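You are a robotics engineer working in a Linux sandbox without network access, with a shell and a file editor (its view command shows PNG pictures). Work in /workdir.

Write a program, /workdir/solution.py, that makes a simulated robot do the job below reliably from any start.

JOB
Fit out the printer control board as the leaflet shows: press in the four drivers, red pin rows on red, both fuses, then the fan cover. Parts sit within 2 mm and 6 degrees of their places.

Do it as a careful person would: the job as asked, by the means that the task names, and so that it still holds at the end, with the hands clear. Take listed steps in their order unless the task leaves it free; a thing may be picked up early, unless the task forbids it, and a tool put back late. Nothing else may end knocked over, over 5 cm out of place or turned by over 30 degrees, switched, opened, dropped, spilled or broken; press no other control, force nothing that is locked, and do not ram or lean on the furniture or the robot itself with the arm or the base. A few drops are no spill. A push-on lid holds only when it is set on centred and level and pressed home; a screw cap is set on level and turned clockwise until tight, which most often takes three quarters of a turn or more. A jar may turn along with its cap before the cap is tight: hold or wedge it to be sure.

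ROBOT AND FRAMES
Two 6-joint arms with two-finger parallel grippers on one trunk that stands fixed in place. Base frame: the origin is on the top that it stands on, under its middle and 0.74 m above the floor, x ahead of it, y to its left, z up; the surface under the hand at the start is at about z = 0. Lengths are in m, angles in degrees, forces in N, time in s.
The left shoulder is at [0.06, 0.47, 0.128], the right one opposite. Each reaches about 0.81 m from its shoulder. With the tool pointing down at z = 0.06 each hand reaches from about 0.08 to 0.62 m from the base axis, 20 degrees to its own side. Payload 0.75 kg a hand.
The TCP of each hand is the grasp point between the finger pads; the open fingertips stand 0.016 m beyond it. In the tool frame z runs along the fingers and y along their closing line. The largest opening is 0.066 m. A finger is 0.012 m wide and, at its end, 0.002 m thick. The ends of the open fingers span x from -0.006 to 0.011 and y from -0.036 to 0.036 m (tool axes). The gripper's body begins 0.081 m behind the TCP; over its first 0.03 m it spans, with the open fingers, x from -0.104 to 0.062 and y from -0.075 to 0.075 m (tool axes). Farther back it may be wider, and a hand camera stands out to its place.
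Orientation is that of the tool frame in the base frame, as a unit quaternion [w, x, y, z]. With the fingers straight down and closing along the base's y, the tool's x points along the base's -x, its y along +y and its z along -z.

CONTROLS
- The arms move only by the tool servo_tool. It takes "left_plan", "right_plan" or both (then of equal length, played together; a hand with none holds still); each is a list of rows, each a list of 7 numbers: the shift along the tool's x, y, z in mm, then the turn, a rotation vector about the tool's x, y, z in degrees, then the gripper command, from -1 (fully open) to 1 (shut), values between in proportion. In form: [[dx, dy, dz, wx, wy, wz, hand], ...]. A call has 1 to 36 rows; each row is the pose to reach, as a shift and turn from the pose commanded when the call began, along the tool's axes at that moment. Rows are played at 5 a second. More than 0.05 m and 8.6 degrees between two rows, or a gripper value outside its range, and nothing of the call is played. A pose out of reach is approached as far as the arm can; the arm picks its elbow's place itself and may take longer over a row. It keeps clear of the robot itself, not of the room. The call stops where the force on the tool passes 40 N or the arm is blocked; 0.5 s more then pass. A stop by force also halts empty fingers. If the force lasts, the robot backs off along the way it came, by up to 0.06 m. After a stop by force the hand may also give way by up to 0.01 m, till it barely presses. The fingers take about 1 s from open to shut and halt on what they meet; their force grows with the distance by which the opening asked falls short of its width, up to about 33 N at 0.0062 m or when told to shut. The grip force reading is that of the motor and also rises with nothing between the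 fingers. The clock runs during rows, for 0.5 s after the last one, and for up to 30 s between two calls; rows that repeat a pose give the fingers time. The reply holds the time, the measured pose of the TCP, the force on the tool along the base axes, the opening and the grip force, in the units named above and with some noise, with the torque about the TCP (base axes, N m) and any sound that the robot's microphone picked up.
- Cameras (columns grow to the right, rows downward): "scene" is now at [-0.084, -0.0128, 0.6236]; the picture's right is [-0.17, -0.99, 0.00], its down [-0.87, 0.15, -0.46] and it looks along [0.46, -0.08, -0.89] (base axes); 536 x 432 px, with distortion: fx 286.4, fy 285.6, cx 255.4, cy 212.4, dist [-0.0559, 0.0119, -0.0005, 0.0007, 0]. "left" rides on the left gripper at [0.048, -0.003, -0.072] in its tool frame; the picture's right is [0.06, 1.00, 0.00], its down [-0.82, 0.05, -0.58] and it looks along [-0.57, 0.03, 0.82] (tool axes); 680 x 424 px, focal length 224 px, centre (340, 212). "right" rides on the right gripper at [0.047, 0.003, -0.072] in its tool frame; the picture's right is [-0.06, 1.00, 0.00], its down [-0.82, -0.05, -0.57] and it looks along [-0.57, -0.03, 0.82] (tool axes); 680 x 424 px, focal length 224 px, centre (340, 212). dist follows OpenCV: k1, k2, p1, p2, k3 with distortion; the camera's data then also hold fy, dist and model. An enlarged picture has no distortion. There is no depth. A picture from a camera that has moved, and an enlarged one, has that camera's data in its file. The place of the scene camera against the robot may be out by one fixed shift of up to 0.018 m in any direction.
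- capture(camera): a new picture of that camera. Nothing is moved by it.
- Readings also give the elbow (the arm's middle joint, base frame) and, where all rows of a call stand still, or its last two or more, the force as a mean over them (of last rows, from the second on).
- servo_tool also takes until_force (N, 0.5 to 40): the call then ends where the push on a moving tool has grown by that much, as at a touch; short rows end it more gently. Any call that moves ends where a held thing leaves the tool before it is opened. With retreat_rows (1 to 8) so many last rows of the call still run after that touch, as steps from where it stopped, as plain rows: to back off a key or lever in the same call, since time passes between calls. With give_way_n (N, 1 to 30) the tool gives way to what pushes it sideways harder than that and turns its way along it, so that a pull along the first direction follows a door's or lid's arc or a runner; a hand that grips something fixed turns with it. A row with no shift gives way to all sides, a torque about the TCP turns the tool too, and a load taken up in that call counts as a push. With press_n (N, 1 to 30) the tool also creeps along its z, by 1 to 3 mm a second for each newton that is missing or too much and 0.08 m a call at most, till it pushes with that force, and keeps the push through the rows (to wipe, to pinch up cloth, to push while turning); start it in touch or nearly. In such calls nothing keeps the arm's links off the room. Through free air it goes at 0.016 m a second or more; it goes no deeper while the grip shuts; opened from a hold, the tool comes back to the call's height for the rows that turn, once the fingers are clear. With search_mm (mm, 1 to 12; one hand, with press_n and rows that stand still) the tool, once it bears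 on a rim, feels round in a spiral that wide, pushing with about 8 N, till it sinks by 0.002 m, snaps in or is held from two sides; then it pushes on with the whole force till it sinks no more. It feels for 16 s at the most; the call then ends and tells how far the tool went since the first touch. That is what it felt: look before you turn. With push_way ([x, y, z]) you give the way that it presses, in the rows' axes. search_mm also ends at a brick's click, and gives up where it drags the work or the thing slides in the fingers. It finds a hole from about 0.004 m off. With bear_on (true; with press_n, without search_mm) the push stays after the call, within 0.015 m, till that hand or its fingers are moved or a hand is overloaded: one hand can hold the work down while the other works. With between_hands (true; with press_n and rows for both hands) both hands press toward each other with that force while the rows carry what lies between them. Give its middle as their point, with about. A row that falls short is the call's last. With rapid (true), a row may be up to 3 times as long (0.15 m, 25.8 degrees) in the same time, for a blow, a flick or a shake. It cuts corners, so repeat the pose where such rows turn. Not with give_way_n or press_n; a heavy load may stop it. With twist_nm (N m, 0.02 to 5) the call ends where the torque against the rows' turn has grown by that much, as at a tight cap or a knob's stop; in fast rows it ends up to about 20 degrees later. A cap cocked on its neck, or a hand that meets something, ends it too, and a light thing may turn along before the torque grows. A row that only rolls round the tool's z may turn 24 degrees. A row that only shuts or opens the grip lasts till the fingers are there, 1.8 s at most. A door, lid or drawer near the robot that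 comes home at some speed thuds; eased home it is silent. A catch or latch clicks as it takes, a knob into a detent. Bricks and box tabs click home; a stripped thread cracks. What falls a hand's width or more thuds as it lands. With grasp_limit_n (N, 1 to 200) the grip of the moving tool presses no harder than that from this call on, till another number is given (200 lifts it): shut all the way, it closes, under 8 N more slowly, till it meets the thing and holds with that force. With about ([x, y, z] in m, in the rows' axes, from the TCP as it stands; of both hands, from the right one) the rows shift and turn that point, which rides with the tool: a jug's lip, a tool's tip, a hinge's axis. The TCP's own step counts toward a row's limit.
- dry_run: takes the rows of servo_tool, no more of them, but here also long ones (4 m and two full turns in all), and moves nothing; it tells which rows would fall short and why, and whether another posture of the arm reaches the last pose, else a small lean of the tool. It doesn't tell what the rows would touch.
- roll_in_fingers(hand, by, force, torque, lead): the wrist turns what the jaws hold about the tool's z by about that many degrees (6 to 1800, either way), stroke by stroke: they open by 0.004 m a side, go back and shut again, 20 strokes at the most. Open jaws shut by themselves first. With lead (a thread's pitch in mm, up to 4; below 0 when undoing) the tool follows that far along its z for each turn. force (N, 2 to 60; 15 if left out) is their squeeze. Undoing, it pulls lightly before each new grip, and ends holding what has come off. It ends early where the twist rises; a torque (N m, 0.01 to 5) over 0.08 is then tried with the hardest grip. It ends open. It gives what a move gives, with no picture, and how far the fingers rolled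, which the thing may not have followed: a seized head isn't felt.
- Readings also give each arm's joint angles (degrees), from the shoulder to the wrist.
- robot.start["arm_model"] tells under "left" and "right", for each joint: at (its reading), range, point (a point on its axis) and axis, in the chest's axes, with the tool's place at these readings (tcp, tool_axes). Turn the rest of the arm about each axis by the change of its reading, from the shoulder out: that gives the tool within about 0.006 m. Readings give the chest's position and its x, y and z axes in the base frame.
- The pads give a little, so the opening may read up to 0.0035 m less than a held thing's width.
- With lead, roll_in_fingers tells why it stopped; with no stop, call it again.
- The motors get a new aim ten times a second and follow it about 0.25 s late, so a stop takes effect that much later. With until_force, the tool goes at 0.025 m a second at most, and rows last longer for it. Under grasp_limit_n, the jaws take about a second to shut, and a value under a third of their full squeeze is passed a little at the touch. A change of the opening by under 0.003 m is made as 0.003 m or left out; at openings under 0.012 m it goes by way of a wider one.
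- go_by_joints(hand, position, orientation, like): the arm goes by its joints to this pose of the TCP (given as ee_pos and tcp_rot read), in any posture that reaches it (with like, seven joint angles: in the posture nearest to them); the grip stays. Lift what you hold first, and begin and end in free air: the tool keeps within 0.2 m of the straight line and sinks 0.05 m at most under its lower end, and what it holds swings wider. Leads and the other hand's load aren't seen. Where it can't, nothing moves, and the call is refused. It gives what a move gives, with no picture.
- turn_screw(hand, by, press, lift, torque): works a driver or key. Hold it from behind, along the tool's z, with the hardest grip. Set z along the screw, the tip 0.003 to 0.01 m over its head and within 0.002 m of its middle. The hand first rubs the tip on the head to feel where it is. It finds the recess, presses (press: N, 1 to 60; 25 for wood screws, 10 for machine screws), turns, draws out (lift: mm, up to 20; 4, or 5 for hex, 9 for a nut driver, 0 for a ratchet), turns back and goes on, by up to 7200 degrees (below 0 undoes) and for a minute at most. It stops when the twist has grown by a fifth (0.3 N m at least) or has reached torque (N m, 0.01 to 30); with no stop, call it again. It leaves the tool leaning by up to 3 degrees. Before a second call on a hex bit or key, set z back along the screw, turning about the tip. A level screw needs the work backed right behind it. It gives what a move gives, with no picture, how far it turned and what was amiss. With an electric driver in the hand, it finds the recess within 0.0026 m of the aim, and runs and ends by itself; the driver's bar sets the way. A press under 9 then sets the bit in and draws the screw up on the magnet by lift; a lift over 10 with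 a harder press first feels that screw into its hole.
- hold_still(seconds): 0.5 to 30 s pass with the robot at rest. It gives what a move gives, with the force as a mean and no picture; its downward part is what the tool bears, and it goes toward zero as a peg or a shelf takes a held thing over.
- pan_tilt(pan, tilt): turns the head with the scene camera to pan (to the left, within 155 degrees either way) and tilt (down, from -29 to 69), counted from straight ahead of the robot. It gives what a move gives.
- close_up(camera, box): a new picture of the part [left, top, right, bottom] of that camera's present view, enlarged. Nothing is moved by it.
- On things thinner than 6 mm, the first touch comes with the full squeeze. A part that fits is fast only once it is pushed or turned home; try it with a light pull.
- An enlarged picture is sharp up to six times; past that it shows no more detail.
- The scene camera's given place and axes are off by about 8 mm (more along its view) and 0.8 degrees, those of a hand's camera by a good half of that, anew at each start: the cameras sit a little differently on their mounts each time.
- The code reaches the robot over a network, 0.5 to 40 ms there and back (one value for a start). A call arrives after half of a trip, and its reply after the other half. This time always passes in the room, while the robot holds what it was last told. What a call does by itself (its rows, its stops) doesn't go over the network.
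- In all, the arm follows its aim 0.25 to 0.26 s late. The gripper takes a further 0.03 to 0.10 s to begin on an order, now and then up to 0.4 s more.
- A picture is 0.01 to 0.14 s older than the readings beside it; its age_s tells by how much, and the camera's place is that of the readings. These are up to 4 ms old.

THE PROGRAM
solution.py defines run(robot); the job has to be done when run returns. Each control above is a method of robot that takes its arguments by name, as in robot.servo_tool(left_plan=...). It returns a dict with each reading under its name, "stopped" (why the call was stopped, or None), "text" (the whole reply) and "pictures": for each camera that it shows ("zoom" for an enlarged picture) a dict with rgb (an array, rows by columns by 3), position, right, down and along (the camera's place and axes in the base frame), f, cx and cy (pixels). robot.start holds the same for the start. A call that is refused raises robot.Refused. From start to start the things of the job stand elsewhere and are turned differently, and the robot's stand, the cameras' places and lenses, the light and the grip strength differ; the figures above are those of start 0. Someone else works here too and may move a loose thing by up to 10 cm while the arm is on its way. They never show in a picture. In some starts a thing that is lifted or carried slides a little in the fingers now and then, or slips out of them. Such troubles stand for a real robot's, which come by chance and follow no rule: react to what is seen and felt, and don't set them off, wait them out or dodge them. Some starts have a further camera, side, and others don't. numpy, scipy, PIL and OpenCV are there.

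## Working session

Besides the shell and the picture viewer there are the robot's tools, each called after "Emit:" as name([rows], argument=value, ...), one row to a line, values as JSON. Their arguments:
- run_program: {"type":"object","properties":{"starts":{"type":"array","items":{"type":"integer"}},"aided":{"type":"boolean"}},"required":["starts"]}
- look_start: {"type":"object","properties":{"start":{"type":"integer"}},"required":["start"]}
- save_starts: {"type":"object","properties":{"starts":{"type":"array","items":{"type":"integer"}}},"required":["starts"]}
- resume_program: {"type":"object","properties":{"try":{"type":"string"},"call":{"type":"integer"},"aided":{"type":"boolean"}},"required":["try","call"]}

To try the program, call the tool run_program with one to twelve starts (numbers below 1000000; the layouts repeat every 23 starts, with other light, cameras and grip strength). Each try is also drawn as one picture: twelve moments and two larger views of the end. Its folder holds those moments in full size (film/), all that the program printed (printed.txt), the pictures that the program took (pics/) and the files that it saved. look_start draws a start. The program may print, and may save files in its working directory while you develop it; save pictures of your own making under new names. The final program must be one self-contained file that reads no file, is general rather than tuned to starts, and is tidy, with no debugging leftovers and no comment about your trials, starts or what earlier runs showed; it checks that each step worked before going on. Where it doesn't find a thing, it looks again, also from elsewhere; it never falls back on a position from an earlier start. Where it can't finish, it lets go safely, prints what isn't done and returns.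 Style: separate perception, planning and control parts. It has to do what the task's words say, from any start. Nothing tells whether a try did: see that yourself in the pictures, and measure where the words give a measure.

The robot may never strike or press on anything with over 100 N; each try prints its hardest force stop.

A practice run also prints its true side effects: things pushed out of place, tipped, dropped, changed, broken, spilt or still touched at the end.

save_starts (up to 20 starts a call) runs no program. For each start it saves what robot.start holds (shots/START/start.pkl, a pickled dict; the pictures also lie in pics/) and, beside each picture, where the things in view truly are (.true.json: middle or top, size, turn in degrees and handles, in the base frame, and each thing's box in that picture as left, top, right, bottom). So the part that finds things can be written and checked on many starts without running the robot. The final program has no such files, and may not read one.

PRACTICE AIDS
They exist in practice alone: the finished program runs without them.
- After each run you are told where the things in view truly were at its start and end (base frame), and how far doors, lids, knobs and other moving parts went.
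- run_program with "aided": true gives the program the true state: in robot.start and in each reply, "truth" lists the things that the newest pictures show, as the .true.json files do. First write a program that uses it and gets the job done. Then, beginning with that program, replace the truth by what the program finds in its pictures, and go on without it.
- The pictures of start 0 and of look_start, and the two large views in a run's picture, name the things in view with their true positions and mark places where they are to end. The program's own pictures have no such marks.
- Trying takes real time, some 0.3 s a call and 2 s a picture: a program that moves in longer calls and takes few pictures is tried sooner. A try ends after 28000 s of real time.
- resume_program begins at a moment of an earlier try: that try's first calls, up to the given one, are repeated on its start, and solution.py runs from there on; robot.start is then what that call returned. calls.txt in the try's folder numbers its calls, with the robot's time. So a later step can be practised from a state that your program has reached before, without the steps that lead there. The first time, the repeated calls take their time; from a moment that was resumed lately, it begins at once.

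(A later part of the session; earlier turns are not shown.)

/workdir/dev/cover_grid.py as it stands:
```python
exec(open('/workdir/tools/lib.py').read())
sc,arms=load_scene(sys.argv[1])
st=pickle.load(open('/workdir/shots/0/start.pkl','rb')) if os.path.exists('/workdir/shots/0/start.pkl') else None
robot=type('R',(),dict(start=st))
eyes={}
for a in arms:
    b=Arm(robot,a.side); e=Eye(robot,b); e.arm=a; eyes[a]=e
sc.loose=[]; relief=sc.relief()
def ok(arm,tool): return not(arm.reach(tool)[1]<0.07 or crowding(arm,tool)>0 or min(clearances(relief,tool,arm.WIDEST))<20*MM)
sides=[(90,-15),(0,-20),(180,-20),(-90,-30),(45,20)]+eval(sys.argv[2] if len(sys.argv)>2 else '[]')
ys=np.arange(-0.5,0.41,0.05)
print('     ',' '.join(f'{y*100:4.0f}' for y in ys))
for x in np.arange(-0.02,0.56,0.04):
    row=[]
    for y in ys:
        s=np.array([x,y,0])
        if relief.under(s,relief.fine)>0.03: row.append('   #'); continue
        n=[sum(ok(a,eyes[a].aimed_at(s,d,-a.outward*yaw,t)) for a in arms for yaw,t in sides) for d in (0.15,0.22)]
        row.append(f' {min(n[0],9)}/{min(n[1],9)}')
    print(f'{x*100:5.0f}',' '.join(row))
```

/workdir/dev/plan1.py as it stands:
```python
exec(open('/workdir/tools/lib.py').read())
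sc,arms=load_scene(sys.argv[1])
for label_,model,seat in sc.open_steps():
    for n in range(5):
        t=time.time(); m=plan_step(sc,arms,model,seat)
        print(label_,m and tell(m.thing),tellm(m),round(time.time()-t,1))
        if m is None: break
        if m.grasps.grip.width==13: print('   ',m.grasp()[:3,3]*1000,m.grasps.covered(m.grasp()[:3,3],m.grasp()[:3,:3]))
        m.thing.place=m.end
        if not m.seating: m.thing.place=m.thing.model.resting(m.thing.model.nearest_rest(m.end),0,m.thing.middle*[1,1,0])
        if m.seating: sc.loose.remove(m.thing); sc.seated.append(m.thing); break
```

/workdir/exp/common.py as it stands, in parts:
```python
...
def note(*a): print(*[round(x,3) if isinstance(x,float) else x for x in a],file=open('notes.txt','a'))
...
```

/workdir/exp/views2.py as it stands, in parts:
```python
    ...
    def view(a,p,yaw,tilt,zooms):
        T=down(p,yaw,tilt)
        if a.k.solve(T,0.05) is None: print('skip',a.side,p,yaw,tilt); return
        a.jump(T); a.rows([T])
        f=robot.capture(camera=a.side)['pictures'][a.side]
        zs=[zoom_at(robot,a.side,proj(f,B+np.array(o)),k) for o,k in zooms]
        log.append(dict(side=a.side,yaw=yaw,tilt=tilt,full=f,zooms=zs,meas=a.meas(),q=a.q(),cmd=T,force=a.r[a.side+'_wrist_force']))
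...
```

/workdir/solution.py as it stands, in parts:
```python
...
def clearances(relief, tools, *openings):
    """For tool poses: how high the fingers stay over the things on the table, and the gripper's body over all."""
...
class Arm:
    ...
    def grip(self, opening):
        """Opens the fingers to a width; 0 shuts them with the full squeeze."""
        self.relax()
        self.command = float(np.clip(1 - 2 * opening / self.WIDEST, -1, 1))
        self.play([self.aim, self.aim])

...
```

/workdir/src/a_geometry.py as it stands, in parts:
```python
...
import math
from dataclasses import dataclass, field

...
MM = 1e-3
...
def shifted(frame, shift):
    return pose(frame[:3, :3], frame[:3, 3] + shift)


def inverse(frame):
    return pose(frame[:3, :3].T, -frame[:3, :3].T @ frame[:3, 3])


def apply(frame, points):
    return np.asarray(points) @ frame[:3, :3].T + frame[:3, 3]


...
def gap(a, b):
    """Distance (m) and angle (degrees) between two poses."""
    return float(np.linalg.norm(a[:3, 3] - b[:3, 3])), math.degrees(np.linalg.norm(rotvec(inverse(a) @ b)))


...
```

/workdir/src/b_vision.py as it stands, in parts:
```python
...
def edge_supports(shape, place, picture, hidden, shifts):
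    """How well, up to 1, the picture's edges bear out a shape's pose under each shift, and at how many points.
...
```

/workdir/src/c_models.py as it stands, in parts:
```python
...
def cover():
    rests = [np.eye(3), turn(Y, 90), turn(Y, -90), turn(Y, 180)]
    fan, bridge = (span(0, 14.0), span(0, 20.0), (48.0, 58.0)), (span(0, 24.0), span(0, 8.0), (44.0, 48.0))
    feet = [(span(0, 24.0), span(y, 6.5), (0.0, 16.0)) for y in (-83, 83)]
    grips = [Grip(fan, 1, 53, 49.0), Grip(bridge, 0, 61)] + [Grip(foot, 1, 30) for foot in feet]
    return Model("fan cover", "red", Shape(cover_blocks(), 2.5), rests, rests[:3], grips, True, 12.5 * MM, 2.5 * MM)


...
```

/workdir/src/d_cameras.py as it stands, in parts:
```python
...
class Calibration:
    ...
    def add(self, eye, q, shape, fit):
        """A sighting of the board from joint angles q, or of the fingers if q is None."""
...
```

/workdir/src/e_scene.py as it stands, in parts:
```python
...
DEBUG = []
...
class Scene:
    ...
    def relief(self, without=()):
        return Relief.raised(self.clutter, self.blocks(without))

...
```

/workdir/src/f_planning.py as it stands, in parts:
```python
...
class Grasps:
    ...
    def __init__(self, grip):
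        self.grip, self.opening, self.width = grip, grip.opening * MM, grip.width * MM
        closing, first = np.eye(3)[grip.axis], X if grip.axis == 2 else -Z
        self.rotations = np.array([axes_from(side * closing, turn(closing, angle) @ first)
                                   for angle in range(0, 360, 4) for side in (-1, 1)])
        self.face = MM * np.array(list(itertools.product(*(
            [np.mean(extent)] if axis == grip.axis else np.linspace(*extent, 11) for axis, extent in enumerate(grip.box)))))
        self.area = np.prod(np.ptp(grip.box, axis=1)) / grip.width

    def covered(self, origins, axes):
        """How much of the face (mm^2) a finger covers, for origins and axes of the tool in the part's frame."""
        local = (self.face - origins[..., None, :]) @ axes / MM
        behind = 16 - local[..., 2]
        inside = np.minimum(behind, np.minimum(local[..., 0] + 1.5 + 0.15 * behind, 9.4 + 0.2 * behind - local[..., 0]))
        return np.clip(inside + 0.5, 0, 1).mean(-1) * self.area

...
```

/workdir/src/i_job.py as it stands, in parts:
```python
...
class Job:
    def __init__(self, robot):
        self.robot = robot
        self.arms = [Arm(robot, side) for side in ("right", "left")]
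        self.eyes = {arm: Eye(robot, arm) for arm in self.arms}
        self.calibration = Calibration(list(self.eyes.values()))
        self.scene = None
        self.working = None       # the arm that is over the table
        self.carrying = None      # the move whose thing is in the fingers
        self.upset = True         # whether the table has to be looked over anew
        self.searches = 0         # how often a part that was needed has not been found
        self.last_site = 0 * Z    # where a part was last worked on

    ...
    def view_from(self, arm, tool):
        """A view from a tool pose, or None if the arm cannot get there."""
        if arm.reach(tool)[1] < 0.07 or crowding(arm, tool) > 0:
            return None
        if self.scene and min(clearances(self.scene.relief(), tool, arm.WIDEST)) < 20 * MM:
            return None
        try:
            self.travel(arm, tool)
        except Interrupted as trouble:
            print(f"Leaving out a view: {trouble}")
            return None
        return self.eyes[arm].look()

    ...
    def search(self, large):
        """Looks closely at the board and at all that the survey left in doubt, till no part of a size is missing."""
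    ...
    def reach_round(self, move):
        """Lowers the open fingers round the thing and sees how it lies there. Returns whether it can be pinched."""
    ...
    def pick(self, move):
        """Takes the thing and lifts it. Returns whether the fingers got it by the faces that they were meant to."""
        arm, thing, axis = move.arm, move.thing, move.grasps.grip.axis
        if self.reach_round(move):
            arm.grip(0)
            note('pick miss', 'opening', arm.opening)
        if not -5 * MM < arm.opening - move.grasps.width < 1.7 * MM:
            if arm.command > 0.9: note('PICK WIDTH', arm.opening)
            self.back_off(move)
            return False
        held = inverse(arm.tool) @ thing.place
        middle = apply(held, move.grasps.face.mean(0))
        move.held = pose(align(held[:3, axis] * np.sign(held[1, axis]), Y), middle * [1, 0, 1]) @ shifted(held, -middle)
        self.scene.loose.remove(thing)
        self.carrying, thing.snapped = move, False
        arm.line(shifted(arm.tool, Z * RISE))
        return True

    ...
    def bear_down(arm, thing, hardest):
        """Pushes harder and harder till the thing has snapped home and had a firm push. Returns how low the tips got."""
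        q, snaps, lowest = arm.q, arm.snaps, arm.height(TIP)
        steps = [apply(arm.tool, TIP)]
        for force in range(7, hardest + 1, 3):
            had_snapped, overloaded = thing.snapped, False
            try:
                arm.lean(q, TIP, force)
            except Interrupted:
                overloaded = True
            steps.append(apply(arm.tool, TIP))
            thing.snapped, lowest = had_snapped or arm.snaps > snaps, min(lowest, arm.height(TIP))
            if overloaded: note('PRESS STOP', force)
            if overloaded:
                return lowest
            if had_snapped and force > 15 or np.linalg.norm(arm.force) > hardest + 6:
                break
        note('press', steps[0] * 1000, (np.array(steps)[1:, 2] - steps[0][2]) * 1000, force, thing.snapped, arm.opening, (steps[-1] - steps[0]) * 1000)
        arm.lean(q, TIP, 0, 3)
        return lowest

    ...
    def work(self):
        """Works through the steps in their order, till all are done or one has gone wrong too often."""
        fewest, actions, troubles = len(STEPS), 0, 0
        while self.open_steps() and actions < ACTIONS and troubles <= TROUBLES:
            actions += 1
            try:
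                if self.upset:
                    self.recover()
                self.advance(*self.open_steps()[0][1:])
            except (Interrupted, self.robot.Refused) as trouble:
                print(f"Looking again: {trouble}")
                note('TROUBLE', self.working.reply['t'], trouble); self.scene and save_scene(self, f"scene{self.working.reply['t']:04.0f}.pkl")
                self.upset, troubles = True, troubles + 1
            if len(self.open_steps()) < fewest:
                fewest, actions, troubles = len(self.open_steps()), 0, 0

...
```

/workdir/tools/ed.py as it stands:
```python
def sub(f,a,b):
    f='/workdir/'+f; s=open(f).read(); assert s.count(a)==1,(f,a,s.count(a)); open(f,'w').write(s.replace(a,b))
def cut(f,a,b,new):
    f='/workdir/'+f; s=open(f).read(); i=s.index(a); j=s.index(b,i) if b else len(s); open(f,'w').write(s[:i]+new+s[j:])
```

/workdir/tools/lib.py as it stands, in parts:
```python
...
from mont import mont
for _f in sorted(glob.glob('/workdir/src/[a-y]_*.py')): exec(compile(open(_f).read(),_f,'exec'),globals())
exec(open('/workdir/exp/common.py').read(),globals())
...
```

View /workdir/v/a.png

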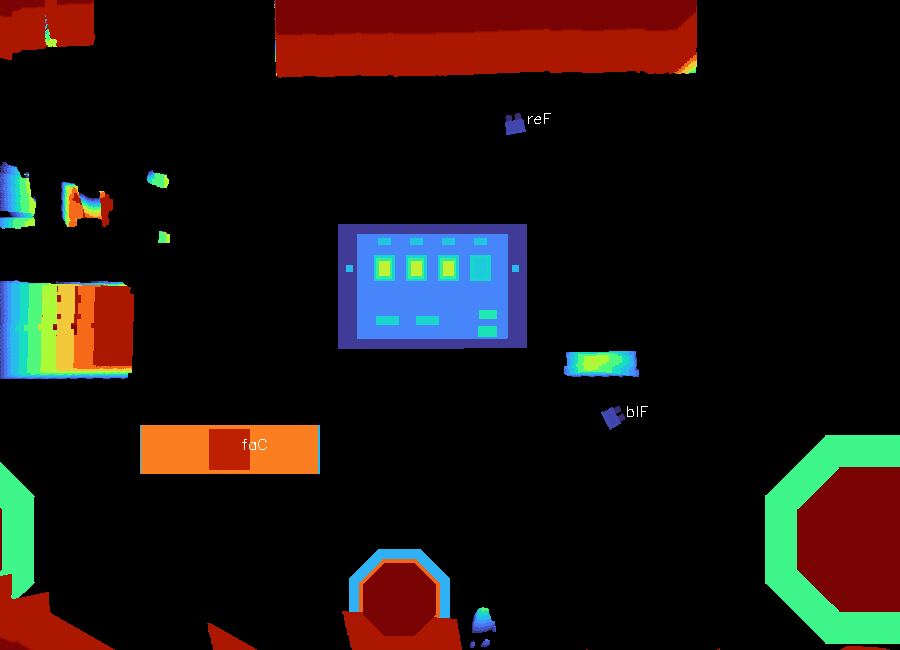

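```bash
cd /workdir; cp -r src src_bak9; cat > /tmp/e2.py <<'E'
exec(open('/workdir/tools/ed.py').read())
import re
J='src/i_job.py'
sub(J,'''        if self.scene and min(clearances(self.scene.relief(), tool, arm.WIDEST)) < 20 * MM:
''','''        around = np.array([shifted(tool, step * 15 * MM) for step in (0 * Z, X, -X, Y, -Y)])
        if self.scene and np.min(clearances(self.scene.relief(), around, arm.WIDEST)) < 20 * MM:
''')
sub(J,'''        if self.reach_round(move):
            arm.grip(0)
            note('pick miss', 'opening', arm.opening)
        if not -5 * MM < arm.opening - move.grasps.width < 1.7 * MM:
            if arm.command > 0.9: note('PICK WIDTH', arm.opening)
''','''        in_reach = self.reach_round(move)
        if in_reach:
            arm.grip(0)
        if not (in_reach and -5 * MM < arm.opening - move.grasps.width < 1.7 * MM):
            if arm.command > 0.9: note('PICK WIDTH', arm.opening)
''')
sub(J,'''            had_snapped, overloaded = thing.snapped, False
''','''            had_snapped, overloaded = thing.snapped, False
''')
sub(J,"except (Interrupted, self.robot.Refused) as trouble:\n                print(f\"Looking again","except self.faults as trouble:\n                print(f\"Looking again")
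sub(J,"except (Interrupted, self.robot.Refused) as trouble:\n                print(f\"While","except self.faults as trouble:\n                print(f\"While")
sub(J,'''        self.robot = robot
        self.arms = [Arm''','''        self.robot = robot
        self.faults = (Interrupted, robot.Refused, ValueError, cv2.error)      # the last two: a fit that breaks down
        self.arms = [Arm''')
sub(J,'''        self.robot = robot
        self.faults''','''        self.robot = robot  #D
        self.faults''')
sub('src/a_geometry.py',"import dataclass, field","import dataclass")
for f in ('src/i_job.py','src/e_scene.py'):
    L=open('/workdir/'+f).read().split('\n')
    for i,l in enumerate(L):
        if re.search(r"\b(note|keep|snap)\(|DEBUG|^\s*rep = |^\s*steps = \[(rep|apply\(arm)|^\s*steps\.append|^\s*P = ",l) and not l.endswith('#D'): L[i]=l+'  #D'
    open('/workdir/'+f,'w').write('\n'.join(L))
E
python3 /tmp/e2.py; cat > build.sh <<'E'
#!/bin/bash
cd /workdir
if [ $# -eq 0 ]; then cat src/[a-y]_*.py | grep -v '#D$' > solution.py; else cat src/[a-y]_*.py exp/common.py "$@" > solution.py; fi
python3 -m py_compile solution.py && wc -l solution.py
E
./build.sh; grep -c '#D$' src/*.py | tr '\n' ' '; grep -n "field(" solution.py | head -3; cat src/b_vision.py
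```

```text
2156 solution.py
src/a_geometry.py:0 src/b_vision.py:0 src/c_models.py:0 src/d_cameras.py:0 src/e_scene.py:4 src/f_planning.py:0 src/h_control.py:0 src/i_job.py:30 
# ======================================================================================
# Perception: colours, block models and their fit to pictures
# ======================================================================================

TABLE_TINT = np.array([1.0, 0.83, 0.60], np.float32)    # the wood under white light

# name: hue, its tolerance (degrees), ranges of saturation and of brightness (the table's is 1)
MATERIALS = {
    "table": (33, 14, (0.27, 0.62), (0.13, 3.0)),
    "red": (0, 14, (0.42, 1.1), (0.13, 3.0)),
    "blue": (219, 17, (0.42, 1.1), (0.20, 3.0)),
    "green": (132, 28, (0.33, 1.1), (0.13, 3.0)),
    "purple": (275, 28, (0.28, 1.1), (0.14, 3.0)),
    "white": (0, 999, (-1.0, 0.21), (0.33, 3.0)),
    "metal": (0, 999, (-1.0, 0.23), (0.20, 3.0)),
    "gold": (45, 14, (0.60, 1.1), (0.15, 3.0)),
    "dark": (0, 999, (-1.0, 1.1), (-1.0, 0.40)),
    "finger": (0, 999, (-1.0, 1.1), (-1.0, 0.42)),
}
MATERIAL_INDEX = {name: i for i, name in enumerate(MATERIALS)}


def soft_within(values, low, high, softness):
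    return np.clip(np.minimum(values - low, high - values) / softness + 0.5, 0, 1)


class Picture:
    """A picture of a hand camera; white holds the channel values of white that is as bright as the table."""

    def __init__(self, data, white):
        self.rgb = data["rgb"].astype(np.float32) / white
        self.f = data["f"]
        self.centre = np.array([data["cx"], data["cy"]]) - 0.5
        self.size = np.array(self.rgb.shape[1::-1])
        self._maps = {}
        self._hsv = None

    def project(self, points):
        return points[..., :2] / np.maximum(points[..., 2:], 1e-4) * self.f + self.centre

    def rays(self, pixels):
        flat = (np.asarray(pixels, float) - self.centre) / self.f
        return np.concatenate([flat, np.ones_like(flat[..., :1])], axis=-1)

    def holds(self, pixels, margin=0):
        return np.all((pixels >= margin) & (pixels <= self.size - 1 - margin), axis=-1)

    def likeness(self, material):
        """For each pixel, from 0 to 1, how much it looks like the material."""
        if material not in self._maps:
            if self._hsv is None:
                self._hsv = cv2.split(cv2.cvtColor(cv2.GaussianBlur(self.rgb, (0, 0), 0.7) + 0.015, cv2.COLOR_RGB2HSV))
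            hue, saturation, value = self._hsv
            centre, tolerance, saturations, values = MATERIALS[material]
            self._maps[material] = (soft_within((hue - centre + 180) % 360 - 180, -tolerance, tolerance, 10)
                                    * soft_within(saturation, *saturations, 0.10)
                                    * soft_within(value, *values, 0.08)).astype(np.float32)
        return self._maps[material]

    def edges(self, blur=1.5):
        """For each pixel the way that its edge runs, as a doubled angle; clear edges have length 1 in any light."""
        if blur not in self._maps:
            root = cv2.GaussianBlur(np.sqrt(self.rgb + 0.02), (0, 0), blur)
            gx, gy = (cv2.Sobel(root, -1, *order) * blur for order in ((1, 0), (0, 1)))
            xx, xy, yy = ((a * b).sum(2) for a, b in ((gx, gx), (gx, gy), (gy, gy)))
            self._maps[blur] = np.dstack([xx - yy, 2 * xy]) / (xx + yy + 0.03)[..., None]
        return self._maps[blur]


def sample(image, pixels):
    """The image's values at fractional pixels, given as rows x columns x 2."""
    pixels = pixels.astype(np.float32)
    return cv2.remap(image, pixels[..., 0], pixels[..., 1], cv2.INTER_LINEAR, borderMode=cv2.BORDER_REPLICATE)


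class Shape:
    """A rigid thing made of blocks: (material, x range, y range, z range) in mm.

    Two more ranges give x and y at the second z, for a block that tapers. A material that ends
    in "?" takes up room, but its edges are not looked for.
    """

    FACES = [(0, 3, 1, 2), (4, 7, 6, 5), (0, 5, 4, 1), (2, 7, 3, 6), (0, 6, 2, 4), (1, 7, 5, 3)]
    EDGES = [(a, a | bit) for bit in (1, 2, 4) for a in range(8) if not a & bit]

    def __init__(self, blocks, spacing):
        self.materials = [block[0].rstrip("?") for block in blocks]
        self.kinds = np.array([MATERIAL_INDEX[name] for name in self.materials] + [-1])
        self.blocks = np.array([self.block_corners(*block[1:]) for block in blocks]) * MM
        self.corners = self.blocks.reshape(-1, 3)
        self.middle = (self.corners.min(0) + self.corners.max(0)) / 2
        self.radius = np.linalg.norm(self.corners - self.middle, axis=1).max()
        quads = self.blocks[:, self.FACES] / MM
        normals = unit(np.cross(quads[:, :, 1] - quads[:, :, 0], quads[:, :, 3] - quads[:, :, 2]))
        normals *= np.sign(np.sum(normals * (quads.mean(2) - quads.mean((1, 2))[:, None]), -1, keepdims=True))
        self.normals = normals.transpose(1, 0, 2).astype(np.float32)
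        self.offsets = np.sum(normals * quads.mean(2), -1).T * MM
        spots = [(index, a, b, (step + 0.5) / count)
                 for index, block in enumerate(blocks) if not block[0].endswith("?") for a, b in self.EDGES
                 for count in [int(np.linalg.norm(self.blocks[index, a] - self.blocks[index, b]) / spacing / MM + 0.4)]
                 for step in range(count)]
        self.owners, self.starts, self.ends, self.shares = map(np.array, zip(*spots))
        spans = self.blocks[self.owners, self.ends] - self.blocks[self.owners, self.starts]
        self.edge_points = self.blocks[self.owners, self.starts] + self.shares[:, None] * spans
        self.directions = unit(spans)

    @staticmethod
    def block_corners(xs, ys, zs, far_xs=None, far_ys=None):
        levels = ((xs, ys), (far_xs or xs, far_ys or ys))
        return [(levels[k][0][i], levels[k][1][j], zs[k]) for i in (0, 1) for j in (0, 1) for k in (0, 1)]

    def cast(self, place, rays):
        """Depth, block (-1 for none) and face that camera rays meet, with the shape at a place."""
        origin = -place[:3, :3].T @ place[:3, 3]
        rates = (rays @ place[:3, :3]).astype(np.float32) @ self.normals.transpose(0, 2, 1) + np.float32(1e-9)
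        depths = (self.offsets - self.normals @ origin).astype(np.float32)[:, None] / rates
        entries = np.where(rates < 0, depths, np.float32(-1))
        near = entries.max(0)
        near[(near > np.where(rates < 0, np.float32(9), depths).min(0)) | (near < 0)] = np.inf
        block = near.argmin(1)
        rows = np.arange(len(rays))
        depth = near[rows, block]
        return depth, np.where(np.isfinite(depth), block, -1), entries[:, rows, block].argmax(0)

    def hides(self, place, points):
        """Which of these points (camera frame) the shape stands in front of."""
        return self.cast(place, points)[0] < 0.995


@dataclass
class Edges:
    """Points on the edges of a shape that a picture should show, with the materials on their two sides."""
    picture: Picture
    index: np.ndarray
    before: np.ndarray
    after: np.ndarray


def edge_lines(shape, place, picture, index):
    points = apply(place, shape.edge_points[index])
    pixels = picture.project(points)
    along = unit(picture.project(points + 0.1 * MM * shape.directions[index] @ place[:3, :3].T) - pixels)
    return points, pixels, np.column_stack([-along[:, 1], along[:, 0]])


def visible_edges(shape, place, picture, hidden=None):
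    index = np.arange(len(shape.edge_points))
    points, pixels, normals = edge_lines(shape, place, picture, index)
    keep = picture.holds(pixels, 5) & (points[:, 2] > 0.01)
    if hidden is not None:
        keep[keep] = ~hidden(points[keep])
    index, points, pixels, normals = index[keep], points[keep], pixels[keep], normals[keep]
    side = normals * (0.06 * MM * picture.f / points[:, 2:])
    depth_a, block_a, face_a = shape.cast(place, picture.rays(pixels - side))
    depth_b, block_b, face_b = shape.cast(place, picture.rays(pixels + side))
    before, after = shape.kinds[block_a], shape.kinds[block_b]
    in_front = np.abs(np.minimum(depth_a, depth_b) - points[:, 2]) < 0.5 * MM
    own = (block_a == shape.owners[index]) | (block_b == shape.owners[index])
    stepped = np.maximum(depth_a, depth_b) > points[:, 2] + 2 * MM
    keep = in_front & own & ((before != after) | (face_a != face_b) | stepped)
    return Edges(picture, index[keep], before[keep], after[keep])


def find_edges(shape, place, edges, reach, sharp):
    """Looks across each edge for the step between its two materials or, if sharp, for the steepest change.

    Returns for each edge point where the step lies, the normal and a weight from 0 to 1.
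    """
    picture = edges.picture
    points, pixels, normals = edge_lines(shape, place, picture, edges.index)
    stride = np.maximum(reach * picture.f / points[:, 2] / 8, 0.5)
    steps = np.arange(-11, 12)
    track = pixels[:, None] + normals[:, None] * (stride[:, None] * steps)[..., None]
    sides = np.zeros((2,) + track.shape[:2], np.float32)
    for material in set(shape.materials):
        kind = MATERIAL_INDEX[material]
        for values, kinds in zip(sides, (edges.before, edges.after)):
            if np.any(kinds == kind):
                values[kinds == kind] = sample(picture.likeness(material), track[kinds == kind])
    plain = [(kinds < 0) | (kinds == MATERIAL_INDEX["dark"]) for kinds in (edges.before, edges.after)]
    for this, other in ((0, 1), (1, 0)):
        rows = plain[this] & ~plain[other]
        sides[this][rows] = 1 - sides[other][rows]
    contrast = sides[0] - sides[1]
    response = np.clip(sum(contrast[:, 3 - k:20 - k] - contrast[:, 3 + k:20 + k] for k in (1, 2, 3)) / 5, 0, 1)
    if sharp:
        colours = np.sqrt(np.maximum(sample(picture.rgb, track), 0) + 0.02)
        change = np.linalg.norm(colours[:, 4:21] - colours[:, 2:19], axis=2)
        fitting = np.where((edges.before == edges.after)[:, None], 0.5 * sides[0][:, 3:20], 0.15 + response)
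        response = change / (change.max(1, keepdims=True) + 0.06) * np.minimum(fitting, 1)
    best = (response * (1 - 0.5 * (steps[3:20] / 8) ** 2)).argmax(1).clip(1, 15)
    rows = np.arange(len(best))
    left, top, right = (response[rows, best + k] for k in (-1, 0, 1))
    fraction = np.clip((right - left) / (2 * np.maximum(2 * top - left - right, 1e-3)), -0.5, 0.5)
    return pixels + normals * ((best - 8 + fraction) * stride)[:, None], normals, top


@dataclass
class Fit:
    """A shape's pose in the camera's frame, the share of its edges that were found there and their count."""
    place: np.ndarray
    quality: float = 0.0
    count: int = 0
    information: np.ndarray = None


def belief(millimetres, degrees, axes=np.eye(3)):
    """The information matrix of a pose that may be off by so much along and about each of three axes."""
    spreads = np.concatenate([np.multiply(millimetres, [MM] * 3), np.radians(np.multiply(degrees, [1] * 3))])
    both = np.kron(np.eye(2), axes)
    return both @ np.diag(spreads ** -2) @ both.T


def fit_shape(shape, place, pictures, reaches, hidden=None, prior=belief(20, 15)):
    """Moves a shape from a guessed place until its edges lie on those in pictures of one camera pose.

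    reaches are the search distances (mm) of the rounds; prior is the belief in the guess.
    """
    guess, result = place, Fit(place)
    for reach in np.array(reaches) * MM:
        views = [visible_edges(shape, place, picture, hidden) for picture in pictures]
        views = [edges for edges in views if len(edges.index) >= 6]
        if not views:
            return Fit(place)
        found = [find_edges(shape, place, edges, reach, reach <= 0.6 * MM) for edges in views]
        local = np.vstack([shape.edge_points[edges.index] for edges in views])
        targets = np.vstack([edges.picture.rays(f[0])[:, :2] for edges, f in zip(views, found)])
        normals, weights = np.vstack([f[1] for f in found]), np.concatenate([f[2] for f in found])
        pixel = np.concatenate([np.full(len(edges.index), 1 / edges.picture.f) for edges in views])
        for scale in (0.6, 0.35, 0.2, 0.2):
            points = apply(place, local)
            pivot = apply(place, shape.middle)
            flat = points[:, :2] / points[:, 2:]
            misses = np.sum((targets - flat) * normals, 1) * points[:, 2]
            spread = np.maximum(scale * reach, 0.6 * pixel * points[:, 2])
            gradient = np.column_stack([normals, -np.sum(flat * normals, 1)])
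            jacobian = np.hstack([gradient, np.cross(points - pivot, gradient)])
            strength = weights / (1 + (misses / spread) ** 2) ** 2 / (3 * spread) ** 2
            information = jacobian.T @ (jacobian * strength[:, None])
            strayed = np.concatenate([pivot - apply(guess, shape.middle), rotvec(place[:3, :3] @ guess[:3, :3].T)])
            step = np.linalg.solve(information + prior, jacobian.T @ (strength * misses) - prior @ strayed)
            rotation = rot(step[3:])
            place = pose(rotation, pivot + step[:3] - rotation @ pivot) @ place
        outline = np.concatenate([edges.before != edges.after for edges in views])
        agreed = np.minimum(weights * 2, 1) * (np.abs(misses) < 2 * spread)
        result = Fit(place, float(agreed[outline].mean()) if outline.any() else 0.0, int(agreed.sum()), information)
    return result


def edge_supports(shape, place, picture, hidden, shifts):
    """How well, up to 1, the picture's edges bear out a shape's pose under each shift, and at how many points.

    Colours play no part.
    """
    index = visible_edges(shape, place, picture, hidden).index
    if len(index) < 30:
        return np.zeros(len(shifts)), 0
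    points, _, normals = edge_lines(shape, place, picture, index)
    ways = np.column_stack([normals[:, 0] ** 2 - normals[:, 1] ** 2, 2 * normals[:, 0] * normals[:, 1]])
    across = 1 - np.sum(unit(points) * (shape.directions[index] @ place[:3, :3].T), 1) ** 2      # 0 if seen end-on
    seen = sample(picture.edges(), picture.project(points + shifts[:, None]))
    return np.sum(seen * ways, 2) @ across / across.sum(), across.sum()


def edge_support(shape, place, picture, hidden):
    supports, count = edge_supports(shape, place, picture, hidden, np.zeros((1, 3)))
    return float(supports[0]), count


def scan(shape, places, picture, cell, leeway, unseen=False):
    """Slides the shape's coloured silhouette, at each of some places, over the picture by up to leeway (m).

    Returns (score, place) pairs, the best first. A score is the area (mm^2) that fits less that which does not;
    unseen pixels count for nothing.
    """
    depth = apply(places[0], shape.middle)[2]
    zoom = min(depth / (cell * picture.f), 1.0)
    pad = int((leeway + 2 * shape.radius) * picture.f * zoom / depth) + 2
    size = np.maximum(np.round(picture.size * zoom).astype(int), 1)
    zoom = size / picture.size
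    gains = {}
    for material in set(shape.materials) - {"dark"}:
        gain = picture.likeness(material) - 0.35 - 0.25 * picture.likeness("table") + 0.2 * picture.likeness("dark")
        gain = np.where(unseen, np.float32(0), gain)
        gains[MATERIAL_INDEX[material]] = np.pad(cv2.resize(gain, tuple(size), interpolation=cv2.INTER_AREA), pad)
    slack = int(leeway * picture.f * zoom[0] / depth) + 1
    results = []
    for place in places:
        corners = (picture.project(apply(place, shape.corners)) + 0.5) * zoom - 0.5
        low = np.maximum(np.floor(corners.min(0)).astype(int), slack - pad)
        high = np.minimum(np.ceil(corners.max(0)).astype(int) + 1, size + pad - slack)
        if np.any(high <= low):
            continue
        grid = np.stack(np.meshgrid(np.arange(low[0], high[0]), np.arange(low[1], high[1])), axis=-1)
        kinds = shape.kinds[shape.cast(place, picture.rays((grid.reshape(-1, 2) + 0.5) / zoom - 0.5))[1]]
        window = tuple(slice(low[i] + pad - slack, high[i] + pad + slack) for i in (1, 0))
        total = sum(cv2.matchTemplate(gain[window], (kinds == kind).reshape(grid.shape[:2]).astype(np.float32),
                                      cv2.TM_CCORR) for kind, gain in gains.items())
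        row, column = np.unravel_index(total.argmax(), total.shape)
        middle = apply(place, shape.middle)
        moved = picture.rays(picture.project(middle) + (np.array([column, row]) - slack) / zoom) * middle[2]
        area = (middle[2] / (picture.f * zoom[0] * MM)) ** 2
        results.append((float(total[row, column]) * area, shifted(place, moved - middle)))
    return sorted(results, key=lambda result: -result[0])
```

```bash
cd /workdir; ls v | head -80 | tr '\n' ' '; ls runs | head -12 | tr '\n' ' '; ls runs/00[12]*/ | head -40 | tr '\n' ' '; ls runs/001*/pics | head -30 | tr '\n' ' '
```

```text
a.png b.png c.png 003_start1 004_start0 005_start0 006_start1 007_start2 008_start2 009_start0 010_start0 011_start0 011_start5 012_start0 013_start0 ls: cannot access 'runs/00[12]*/': No such file or directory
ls: cannot access 'runs/001*/pics': No such file or directory
```

```bash
cd /workdir; cat > solution.py <<'E'
import cv2, numpy as np
def run(robot):
    robot.go_by_joints(hand='left', position=[0.27,0.42,0.2], orientation=[0,0,1,0])
    robot.go_by_joints(hand='right', position=[0.27,-0.42,0.2], orientation=[0,0,1,0])
    robot.pan_tilt(pan=0, tilt=38)
    p=robot.capture(camera='scene')['pictures']['scene']
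    cv2.imwrite('full.png',p['rgb'][:,:,::-1])
    g=cv2.cvtColor(p['rgb'],cv2.COLOR_RGB2HSV)
    for n,box in enumerate(([120,110,420,352],)):
        z=robot.close_up(camera='scene',box=box)['pictures']['zoom']; cv2.imwrite(f'z{n}.png',z['rgb'][:,:,::-1])
    for i,x in enumerate(range(140,400,85)):
        for j,y in enumerate((140,208)):
            z=robot.close_up(camera='scene',box=[x,y,x+85,y+68])['pictures']['zoom']; cv2.imwrite(f't{j}{i}.png',z['rgb'][:,:,::-1])
E
```

```text
(no output)
```

Emit:
run_program(starts=[29])

```text
start 29: the program ran to its end; ended at 6 s after 13 calls; force stops 0; side effects: none; picture: runs/050_start29/film.png
truly, at the start (base frame, m): white motor driver middle [0.317, -0.173, 0.008], turned -134.0 degrees; white motor driver middle [0.395, -0.279, 0.008], turned -34.0 degrees; purple motor driver middle [0.187, -0.107, 0.008], turned -49.0 degrees; green motor driver middle [0.383, -0.198, 0.008], turned 88.0 degrees; red blade fuse middle [0.141, -0.193, 0.002], turned -176.0 degrees; blue blade fuse middle [0.309, 0.115, 0.002], turned 35.0 degrees; fan cover middle [0.192, 0.118, 0.024], turned -173.0 degrees; control board leaflet middle [0.582, -0.043, 0.133], turned -93.0 degrees; yellow air duct middle [0.364, 0.231, 0.011], turned -90.0 degrees; green air duct middle [0.42, 0.241, 0.011], turned -90.0 degrees; fuse holder middle [0.235, -0.198, 0.006], turned -90.0 degrees; fan shroud middle [0.39, 0.31, 0.023], turned -90.0 degrees; carriage front plate middle [0.27, 0.325, 0.014], turned -90.0 degrees; hot end middle [0.403, 0.375, 0.011], turned -90.0 degrees; hot end clamp middle [0.425, 0.44, 0.013], turned -90.0 degrees
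truly, at the end (base frame, m): white motor driver middle [0.317, -0.173, 0.008], turned -134.0 degrees; white motor driver middle [0.395, -0.279, 0.008], turned -34.0 degrees; purple motor driver middle [0.187, -0.107, 0.008], turned -49.0 degrees; green motor driver middle [0.383, -0.198, 0.008], turned 88.0 degrees; red blade fuse middle [0.141, -0.193, 0.002], turned -176.0 degrees; blue blade fuse middle [0.309, 0.115, 0.002], turned 35.0 degrees; fan cover middle [0.192, 0.118, 0.024], turned -173.0 degrees; wheel spacer middle [0.217, 0.449, 0.005], turned 90.0 degrees; wheel spacer middle [0.217, 0.493, 0.005], turned 90.0 degrees; carriage back plate middle [0.31, 0.515, 0.027], turned -90.0 degrees; carriage front plate middle [0.27, 0.325, 0.014], turned -90.0 degrees; hot end middle [0.403, 0.375, 0.011], turned -90.0 degrees; wheel spacer middle [0.217, 0.537, 0.005], turned 90.0 degrees; hot end clamp middle [0.425, 0.44, 0.013], turned -90.0 degrees; fan shroud middle [0.39, 0.31, 0.023], turned -90.0 degrees; wheel spacer middle [0.217, 0.581, 0.005], turned 90.0 degrees
```

```bash
cd /workdir; ./build.sh; python3 - <<'E'
import cv2,numpy as np
d='runs/050_start29/'
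im=np.vstack([np.hstack([cv2.imread(f'{d}t{j}{i}.png') for i in range(4)]) for j in range(2)])
print(im.shape); cv2.imwrite('v/a.png',cv2.resize(im,None,fx=0.75,fy=0.75,interpolation=cv2.INTER_AREA))
E
```

```text
2156 solution.py
(868, 2144, 3)
```

View /workdir/v/a.png

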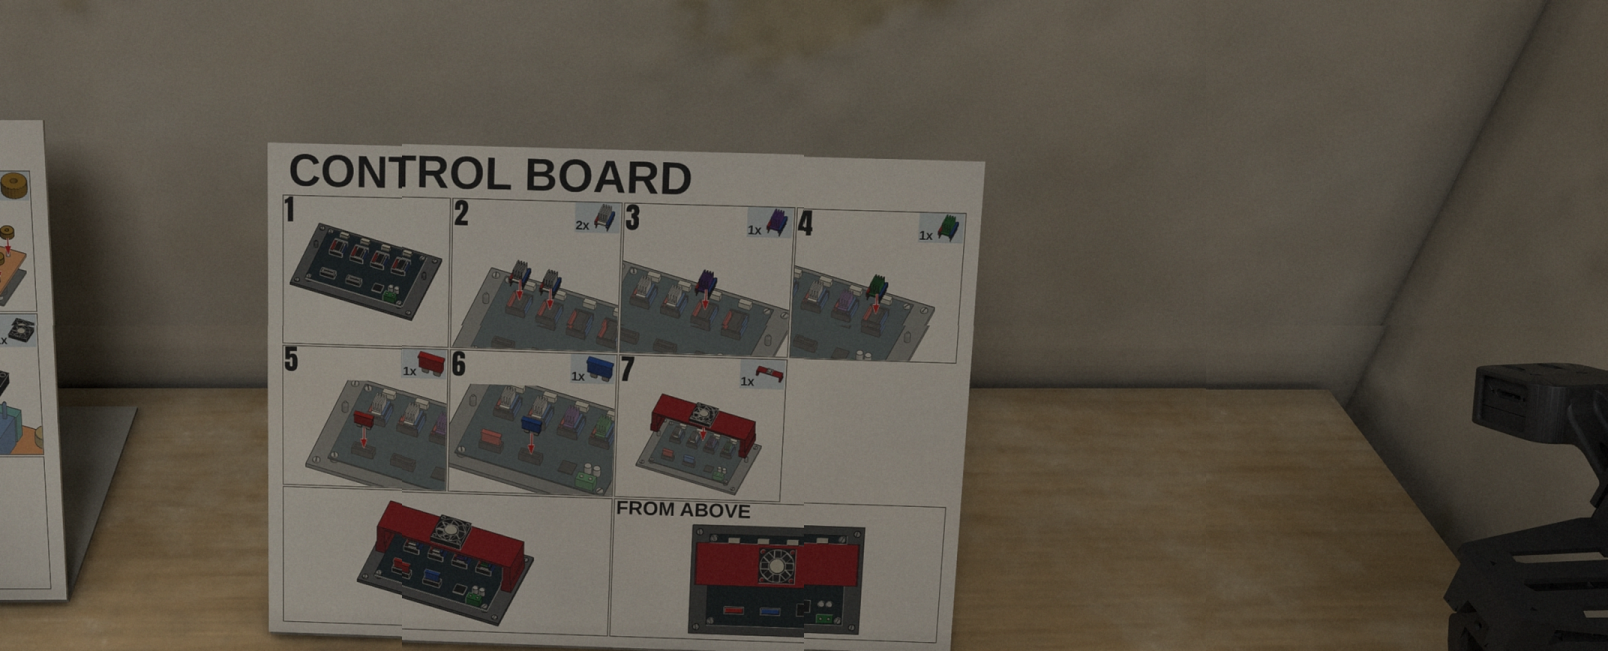

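```bash
cd /workdir; ./build.sh; grep -n -i -E "note\(|debug|pickle|open\(|start [0-9]|trial" solution.py | head; python3 - <<'E'
import ast,re,collections
s=open('/workdir/solution.py').read(); t=ast.parse(s)
words=collections.Counter(re.findall(r'[A-Za-z_]\w*',s))
names=set()
for n in ast.walk(t):
    if isinstance(n,(ast.FunctionDef,ast.ClassDef)): names.add(n.name)
    if isinstance(n,ast.Name) and isinstance(n.ctx,ast.Store): names.add(n.id)
    if isinstance(n,ast.Attribute) and isinstance(n.ctx,ast.Store): names.add(n.attr)
    if isinstance(n,ast.arg): names.add(n.arg)
    if isinstance(n,ast.alias): names.add(n.asname or n.name)
print([n for n in names if words[n]<2])
for f in ast.walk(t):
    if isinstance(f,ast.FunctionDef):
        st={n.id for n in ast.walk(f) if isinstance(n,ast.Name) and isinstance(n.ctx,ast.Store)}|{a.arg for a in f.args.args}
        ld={n.id for n in ast.walk(f) if isinstance(n,ast.Name) and isinstance(n.ctx,ast.Load)}
        if st-ld-{'_','self'}: print(f.name,st-ld-{'_','self'})
print(max(map(len,s.split('\n'))), sum(len(l)>120 for l in s.split('\n')))
E
```

```text
2156 solution.py
[]
carve {'seen'}
128 14
```

```bash
cd /workdir; awk 'length>120 && !/#D$/ {print FILENAME":"FNR": "$0}' src/*.py; sed -n 1,12p solution.py; grep -n "^# [A-Z][a-z]*:" solution.py
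```

```text
src/c_models.py:92:     """A box (mm) to pinch by its faces across one axis, the opening with which to come, and how low the fingers may go."""
src/e_scene.py:43:             yield spot * [1, 1, 0], own.sum() * (apply(inverse(view.camera), spot)[2] / view.picture.f / MM) ** 2, own, window
src/e_scene.py:133:     aligned = view.camera @ shifted(local, shifts[edge_supports(shape, local, picture, view.hidden, shifts)[0].argmax()])
src/e_scene.py:217:                 depth = np.add.outer(plane[2, 1] * np.arange(cls.SIZE[0]), plane[2, 0] * np.arange(cls.SIZE[1]) + plane[2, 2])
src/f_planning.py:7: FINGER = np.array([(16, -2.5, 9.4, 2), (8, -6, 11, 4), (-24, -8, 18, 17.5), (-78, -14, 25, 24)])   # z, x range, thickness
src/f_planning.py:41:     """How deep, from 0 to 1, tool poses lie in the zones that the robot keeps clear round an arm's base and the mast."""
src/f_planning.py:90:             [np.mean(extent)] if axis == grip.axis else np.linspace(*extent, 11) for axis, extent in enumerate(grip.box)))))
src/f_planning.py:169:             clear &= [distance > 25 * MM or angle > 25 for distance, angle in (gap(thing.place, place) for place in places)]
src/f_planning.py:228:     """The next move toward a seat: of a part of this model, or of another one that is in the way. None if none helps."""
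src/f_planning.py:257:     """The arm and the upright tool pose, at a yaw or opposite, that best bring the fingertips to a height over a seat."""
src/f_planning.py:295:     for steps, detour, height in itertools.product((sidesteps[:1], sidesteps), ([], [home]), (0, 0.08, 0.11, 0.14, 0.18, 0.23)):
src/i_job.py:188:         planned, reached = (move.grasps.covered(tool[:3, 3], tool[:3, :3]) for tool in (grasp, inverse(thing.place) @ arm.tool))
src/i_job.py:329:         """Lowers the fingertips to a height over a seat, or onto the thing in it. Returns the arm and the seat as seen."""
src/i_job.py:343:         """Pushes harder and harder till the thing has snapped home and had a firm push. Returns how low the tips got."""
import copy
import functools
import itertools
import math
from dataclasses import dataclass

import cv2
import numpy as np
from scipy import ndimage
from scipy.optimize import least_squares
from scipy.spatial.transform import Rotation

22:# Geometry: poses are 4x4 matrices, lengths are in metres, angles in radians
163:# Perception: colours, block models and their fit to pictures
470:# Perception: what the things look like (mm)
640:# Perception: the hand cameras, the board, and calibration of the arms against it
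850:# Perception: the parts and what else stands on the table
1186:# Planning: grasps, the moves that bring a part to its seat, and ways through the air
1485:# Control: moves of a soft arm with friction in its joints
1703:# Control: the job
```

```bash
cd /workdir; cat > /tmp/e3.py <<'E'
exec(open('/workdir/tools/ed.py').read())
sub('src/a_geometry.py','import copy\n','''"""Fits out the printer control board: four drivers, two fuses, then the fan cover.

The hand cameras find the board and the parts by fitting block models to pictures, and the board serves to
calibrate both arms. Each part is turned by regrasping until it can be held upright, is lined up over its seat,
lowered by feel and pressed home, and is then checked. After any mishap the table is looked over anew.
"""

import copy
''')
sub('src/c_models.py','to pinch by its faces across one axis, the opening with which to come, and how low the fingers may go."""','to pinch across one axis, the opening with which to come, and how low the fingers may go."""')
sub('src/e_scene.py','''            yield spot * [1, 1, 0], own.sum() * (apply(inverse(view.camera), spot)[2] / view.picture.f / MM) ** 2, own, window
''','''            pixel = apply(inverse(view.camera), spot)[2] / view.picture.f / MM
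            yield spot * [1, 1, 0], own.sum() * pixel ** 2, own, window
''')
sub('src/e_scene.py','''    aligned = view.camera @ shifted(local, shifts[edge_supports(shape, local, picture, view.hidden, shifts)[0].argmax()])
''','''    best = edge_supports(shape, local, picture, view.hidden, shifts)[0].argmax()
    aligned = view.camera @ shifted(local, shifts[best])
''')
sub('src/e_scene.py','''np.add.outer(plane[2, 1] * np.arange(cls.SIZE[0]), plane[2, 0] * np.arange(cls.SIZE[1]) + plane[2, 2])
''','''np.add.outer(plane[2, 1] * np.arange(cls.SIZE[0]),
                                     plane[2, 0] * np.arange(cls.SIZE[1]) + plane[2, 2])
''')
P='src/f_planning.py'
sub(P,'''FINGER = np.array([(16, -2.5, 9.4, 2), (8, -6, 11, 4), (-24, -8, 18, 17.5), (-78, -14, 25, 24)])   # z, x range, thickness
''','''# The hand in the tool frame (mm): a finger's sections as z, x range and thickness, and points on the gripper's body
FINGER = np.array([(16, -2.5, 9.4, 2), (8, -6, 11, 4), (-24, -8, 18, 17.5), (-78, -14, 25, 24)])
''')
sub(P,"lie in the zones that the robot keeps clear round an arm's base and the mast.","lie in the zones that the robot keeps clear round its base and mast.")
sub(P,'''        self.face = MM * np.array(list(itertools.product(*(
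            [np.mean(extent)] if axis == grip.axis else np.linspace(*extent, 11) for axis, extent in enumerate(grip.box)))))
''','''        ticks = [[np.mean(extent)] if axis == grip.axis else np.linspace(*extent, 11)
                 for axis, extent in enumerate(grip.box)]
        self.face = MM * np.array(list(itertools.product(*ticks)))
''')
sub(P,'''            clear &= [distance > 25 * MM or angle > 25 for distance, angle in (gap(thing.place, place) for place in places)]
''','''            changes = (gap(thing.place, place) for place in places)
            clear &= [distance > 25 * MM or angle > 25 for distance, angle in changes]
''')
sub(P,"of a part of this model, or of another one that is in the way. None if none helps.","of a part of this model, or of one that is in the way. None if none helps.")
sub(P,"The arm and the upright tool pose, at a yaw or opposite, that best bring the fingertips to a height over a seat.","The best arm and upright tool pose, at a yaw or opposite, with the fingertips at a height over a seat.")
sub(P,'''    for steps, detour, height in itertools.product((sidesteps[:1], sidesteps), ([], [home]), (0, 0.08, 0.11, 0.14, 0.18, 0.23)):
''','''    heights = (0, 0.08, 0.11, 0.14, 0.18, 0.23)
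    for steps, detour, height in itertools.product((sidesteps[:1], sidesteps), ([], [home]), heights):
''')
J='src/i_job.py'
sub(J,'''(move.grasps.covered(tool[:3, 3], tool[:3, :3]) for tool in (grasp, inverse(thing.place) @ arm.tool))
''','''(move.grasps.covered(tool[:3, 3], tool[:3, :3])
                            for tool in (grasp, inverse(thing.place) @ arm.tool))
''')
sub(J,"Lowers the fingertips to a height over a seat, or onto the thing in it. Returns the arm and the seat as seen.","Lowers the fingertips to a height over a seat, or onto its part. Returns the arm and the seat as seen.")
sub(J,"Pushes harder and harder till the thing has snapped home and had a firm push. Returns how low the tips got.","Pushes ever harder till the thing has snapped home and had a firm push. Returns how low the tips got.")
E
python3 /tmp/e3.py; ./build.sh; awk 'length>120' solution.py | cut -c1-60; sed -i 's#/workdir/src#/workdir/src#' dev/cover_grid.py; python3 dev/plan1.py 047_start58@0222 2>&1 | head -4; sed -n '/def bear_down/,/def push_in/p;/def feel_in/,/def insert/p' solution.py
```

```text
2171 solution.py
driver X whD(141,-79,7.5;-13,105) right grip0 tilt -33->58 to whD(290,-330,12.3;0,14) cost 2.49 8.2
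driver X whD(290,-330,11.0;0,0) right grip0 tilt 12->12 to SEAT cost 1.12 8.1
driver Y None no plan 0.0
driver Z puD(457,-182,7.5;116,105) right grip0 tilt -33->58 to puD(290,-330,12.3;0,14) cost 2.95 8.5
    def feel_in(self, move, seat):
        """Lowers the held thing into its seat, as far as it goes with a light push. Returns whether it is in."""
        arm, model, snaps = move.arm, move.thing.model, move.arm.snaps

        def standing():
            """How far the thing is beside its seat, and above it."""
            foot = apply(inverse(seat) @ arm.tool, move.foot)
            return np.linalg.norm(foot[:2]), foot[2] + model.lead_in

        arm.feel_down(move.foot, seat[2, 3] - model.lead_in + model.catch - 1 * MM, 1.5 * MM, 1.2)
        for force in (3, 5) if model.slender else (3, 5, 7):
            beside, above = standing()
            if beside < 3.5 * MM and (above > model.catch or model.slender and force == 3):
                arm.lean(arm.q, move.foot, force)
        if model.slender and standing()[1] < 4.7 * MM:
            self.check_hold(move)
        beside, above = standing()
        fell_past = model.slender and above < 1.8 * MM and arm.snaps == snaps
        return beside < 3.5 * MM and above < 4.7 * MM and not fell_past

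    def insert(self, move):
    def bear_down(arm, thing, hardest):
        """Pushes ever harder till the thing has snapped home and had a firm push. Returns how low the tips got."""
        q, snaps, lowest = arm.q, arm.snaps, arm.height(TIP)
        for force in range(7, hardest + 1, 3):
            had_snapped, overloaded = thing.snapped, False
            try:
                arm.lean(q, TIP, force)
            except Interrupted:
                overloaded = True
            thing.snapped, lowest = had_snapped or arm.snaps > snaps, min(lowest, arm.height(TIP))
            if overloaded:
                return lowest
            if had_snapped and force > 15 or np.linalg.norm(arm.force) > hardest + 6:
                break
        arm.lean(q, TIP, 0, 3)
        return lowest

    def push_in(self, thing, seat):
```

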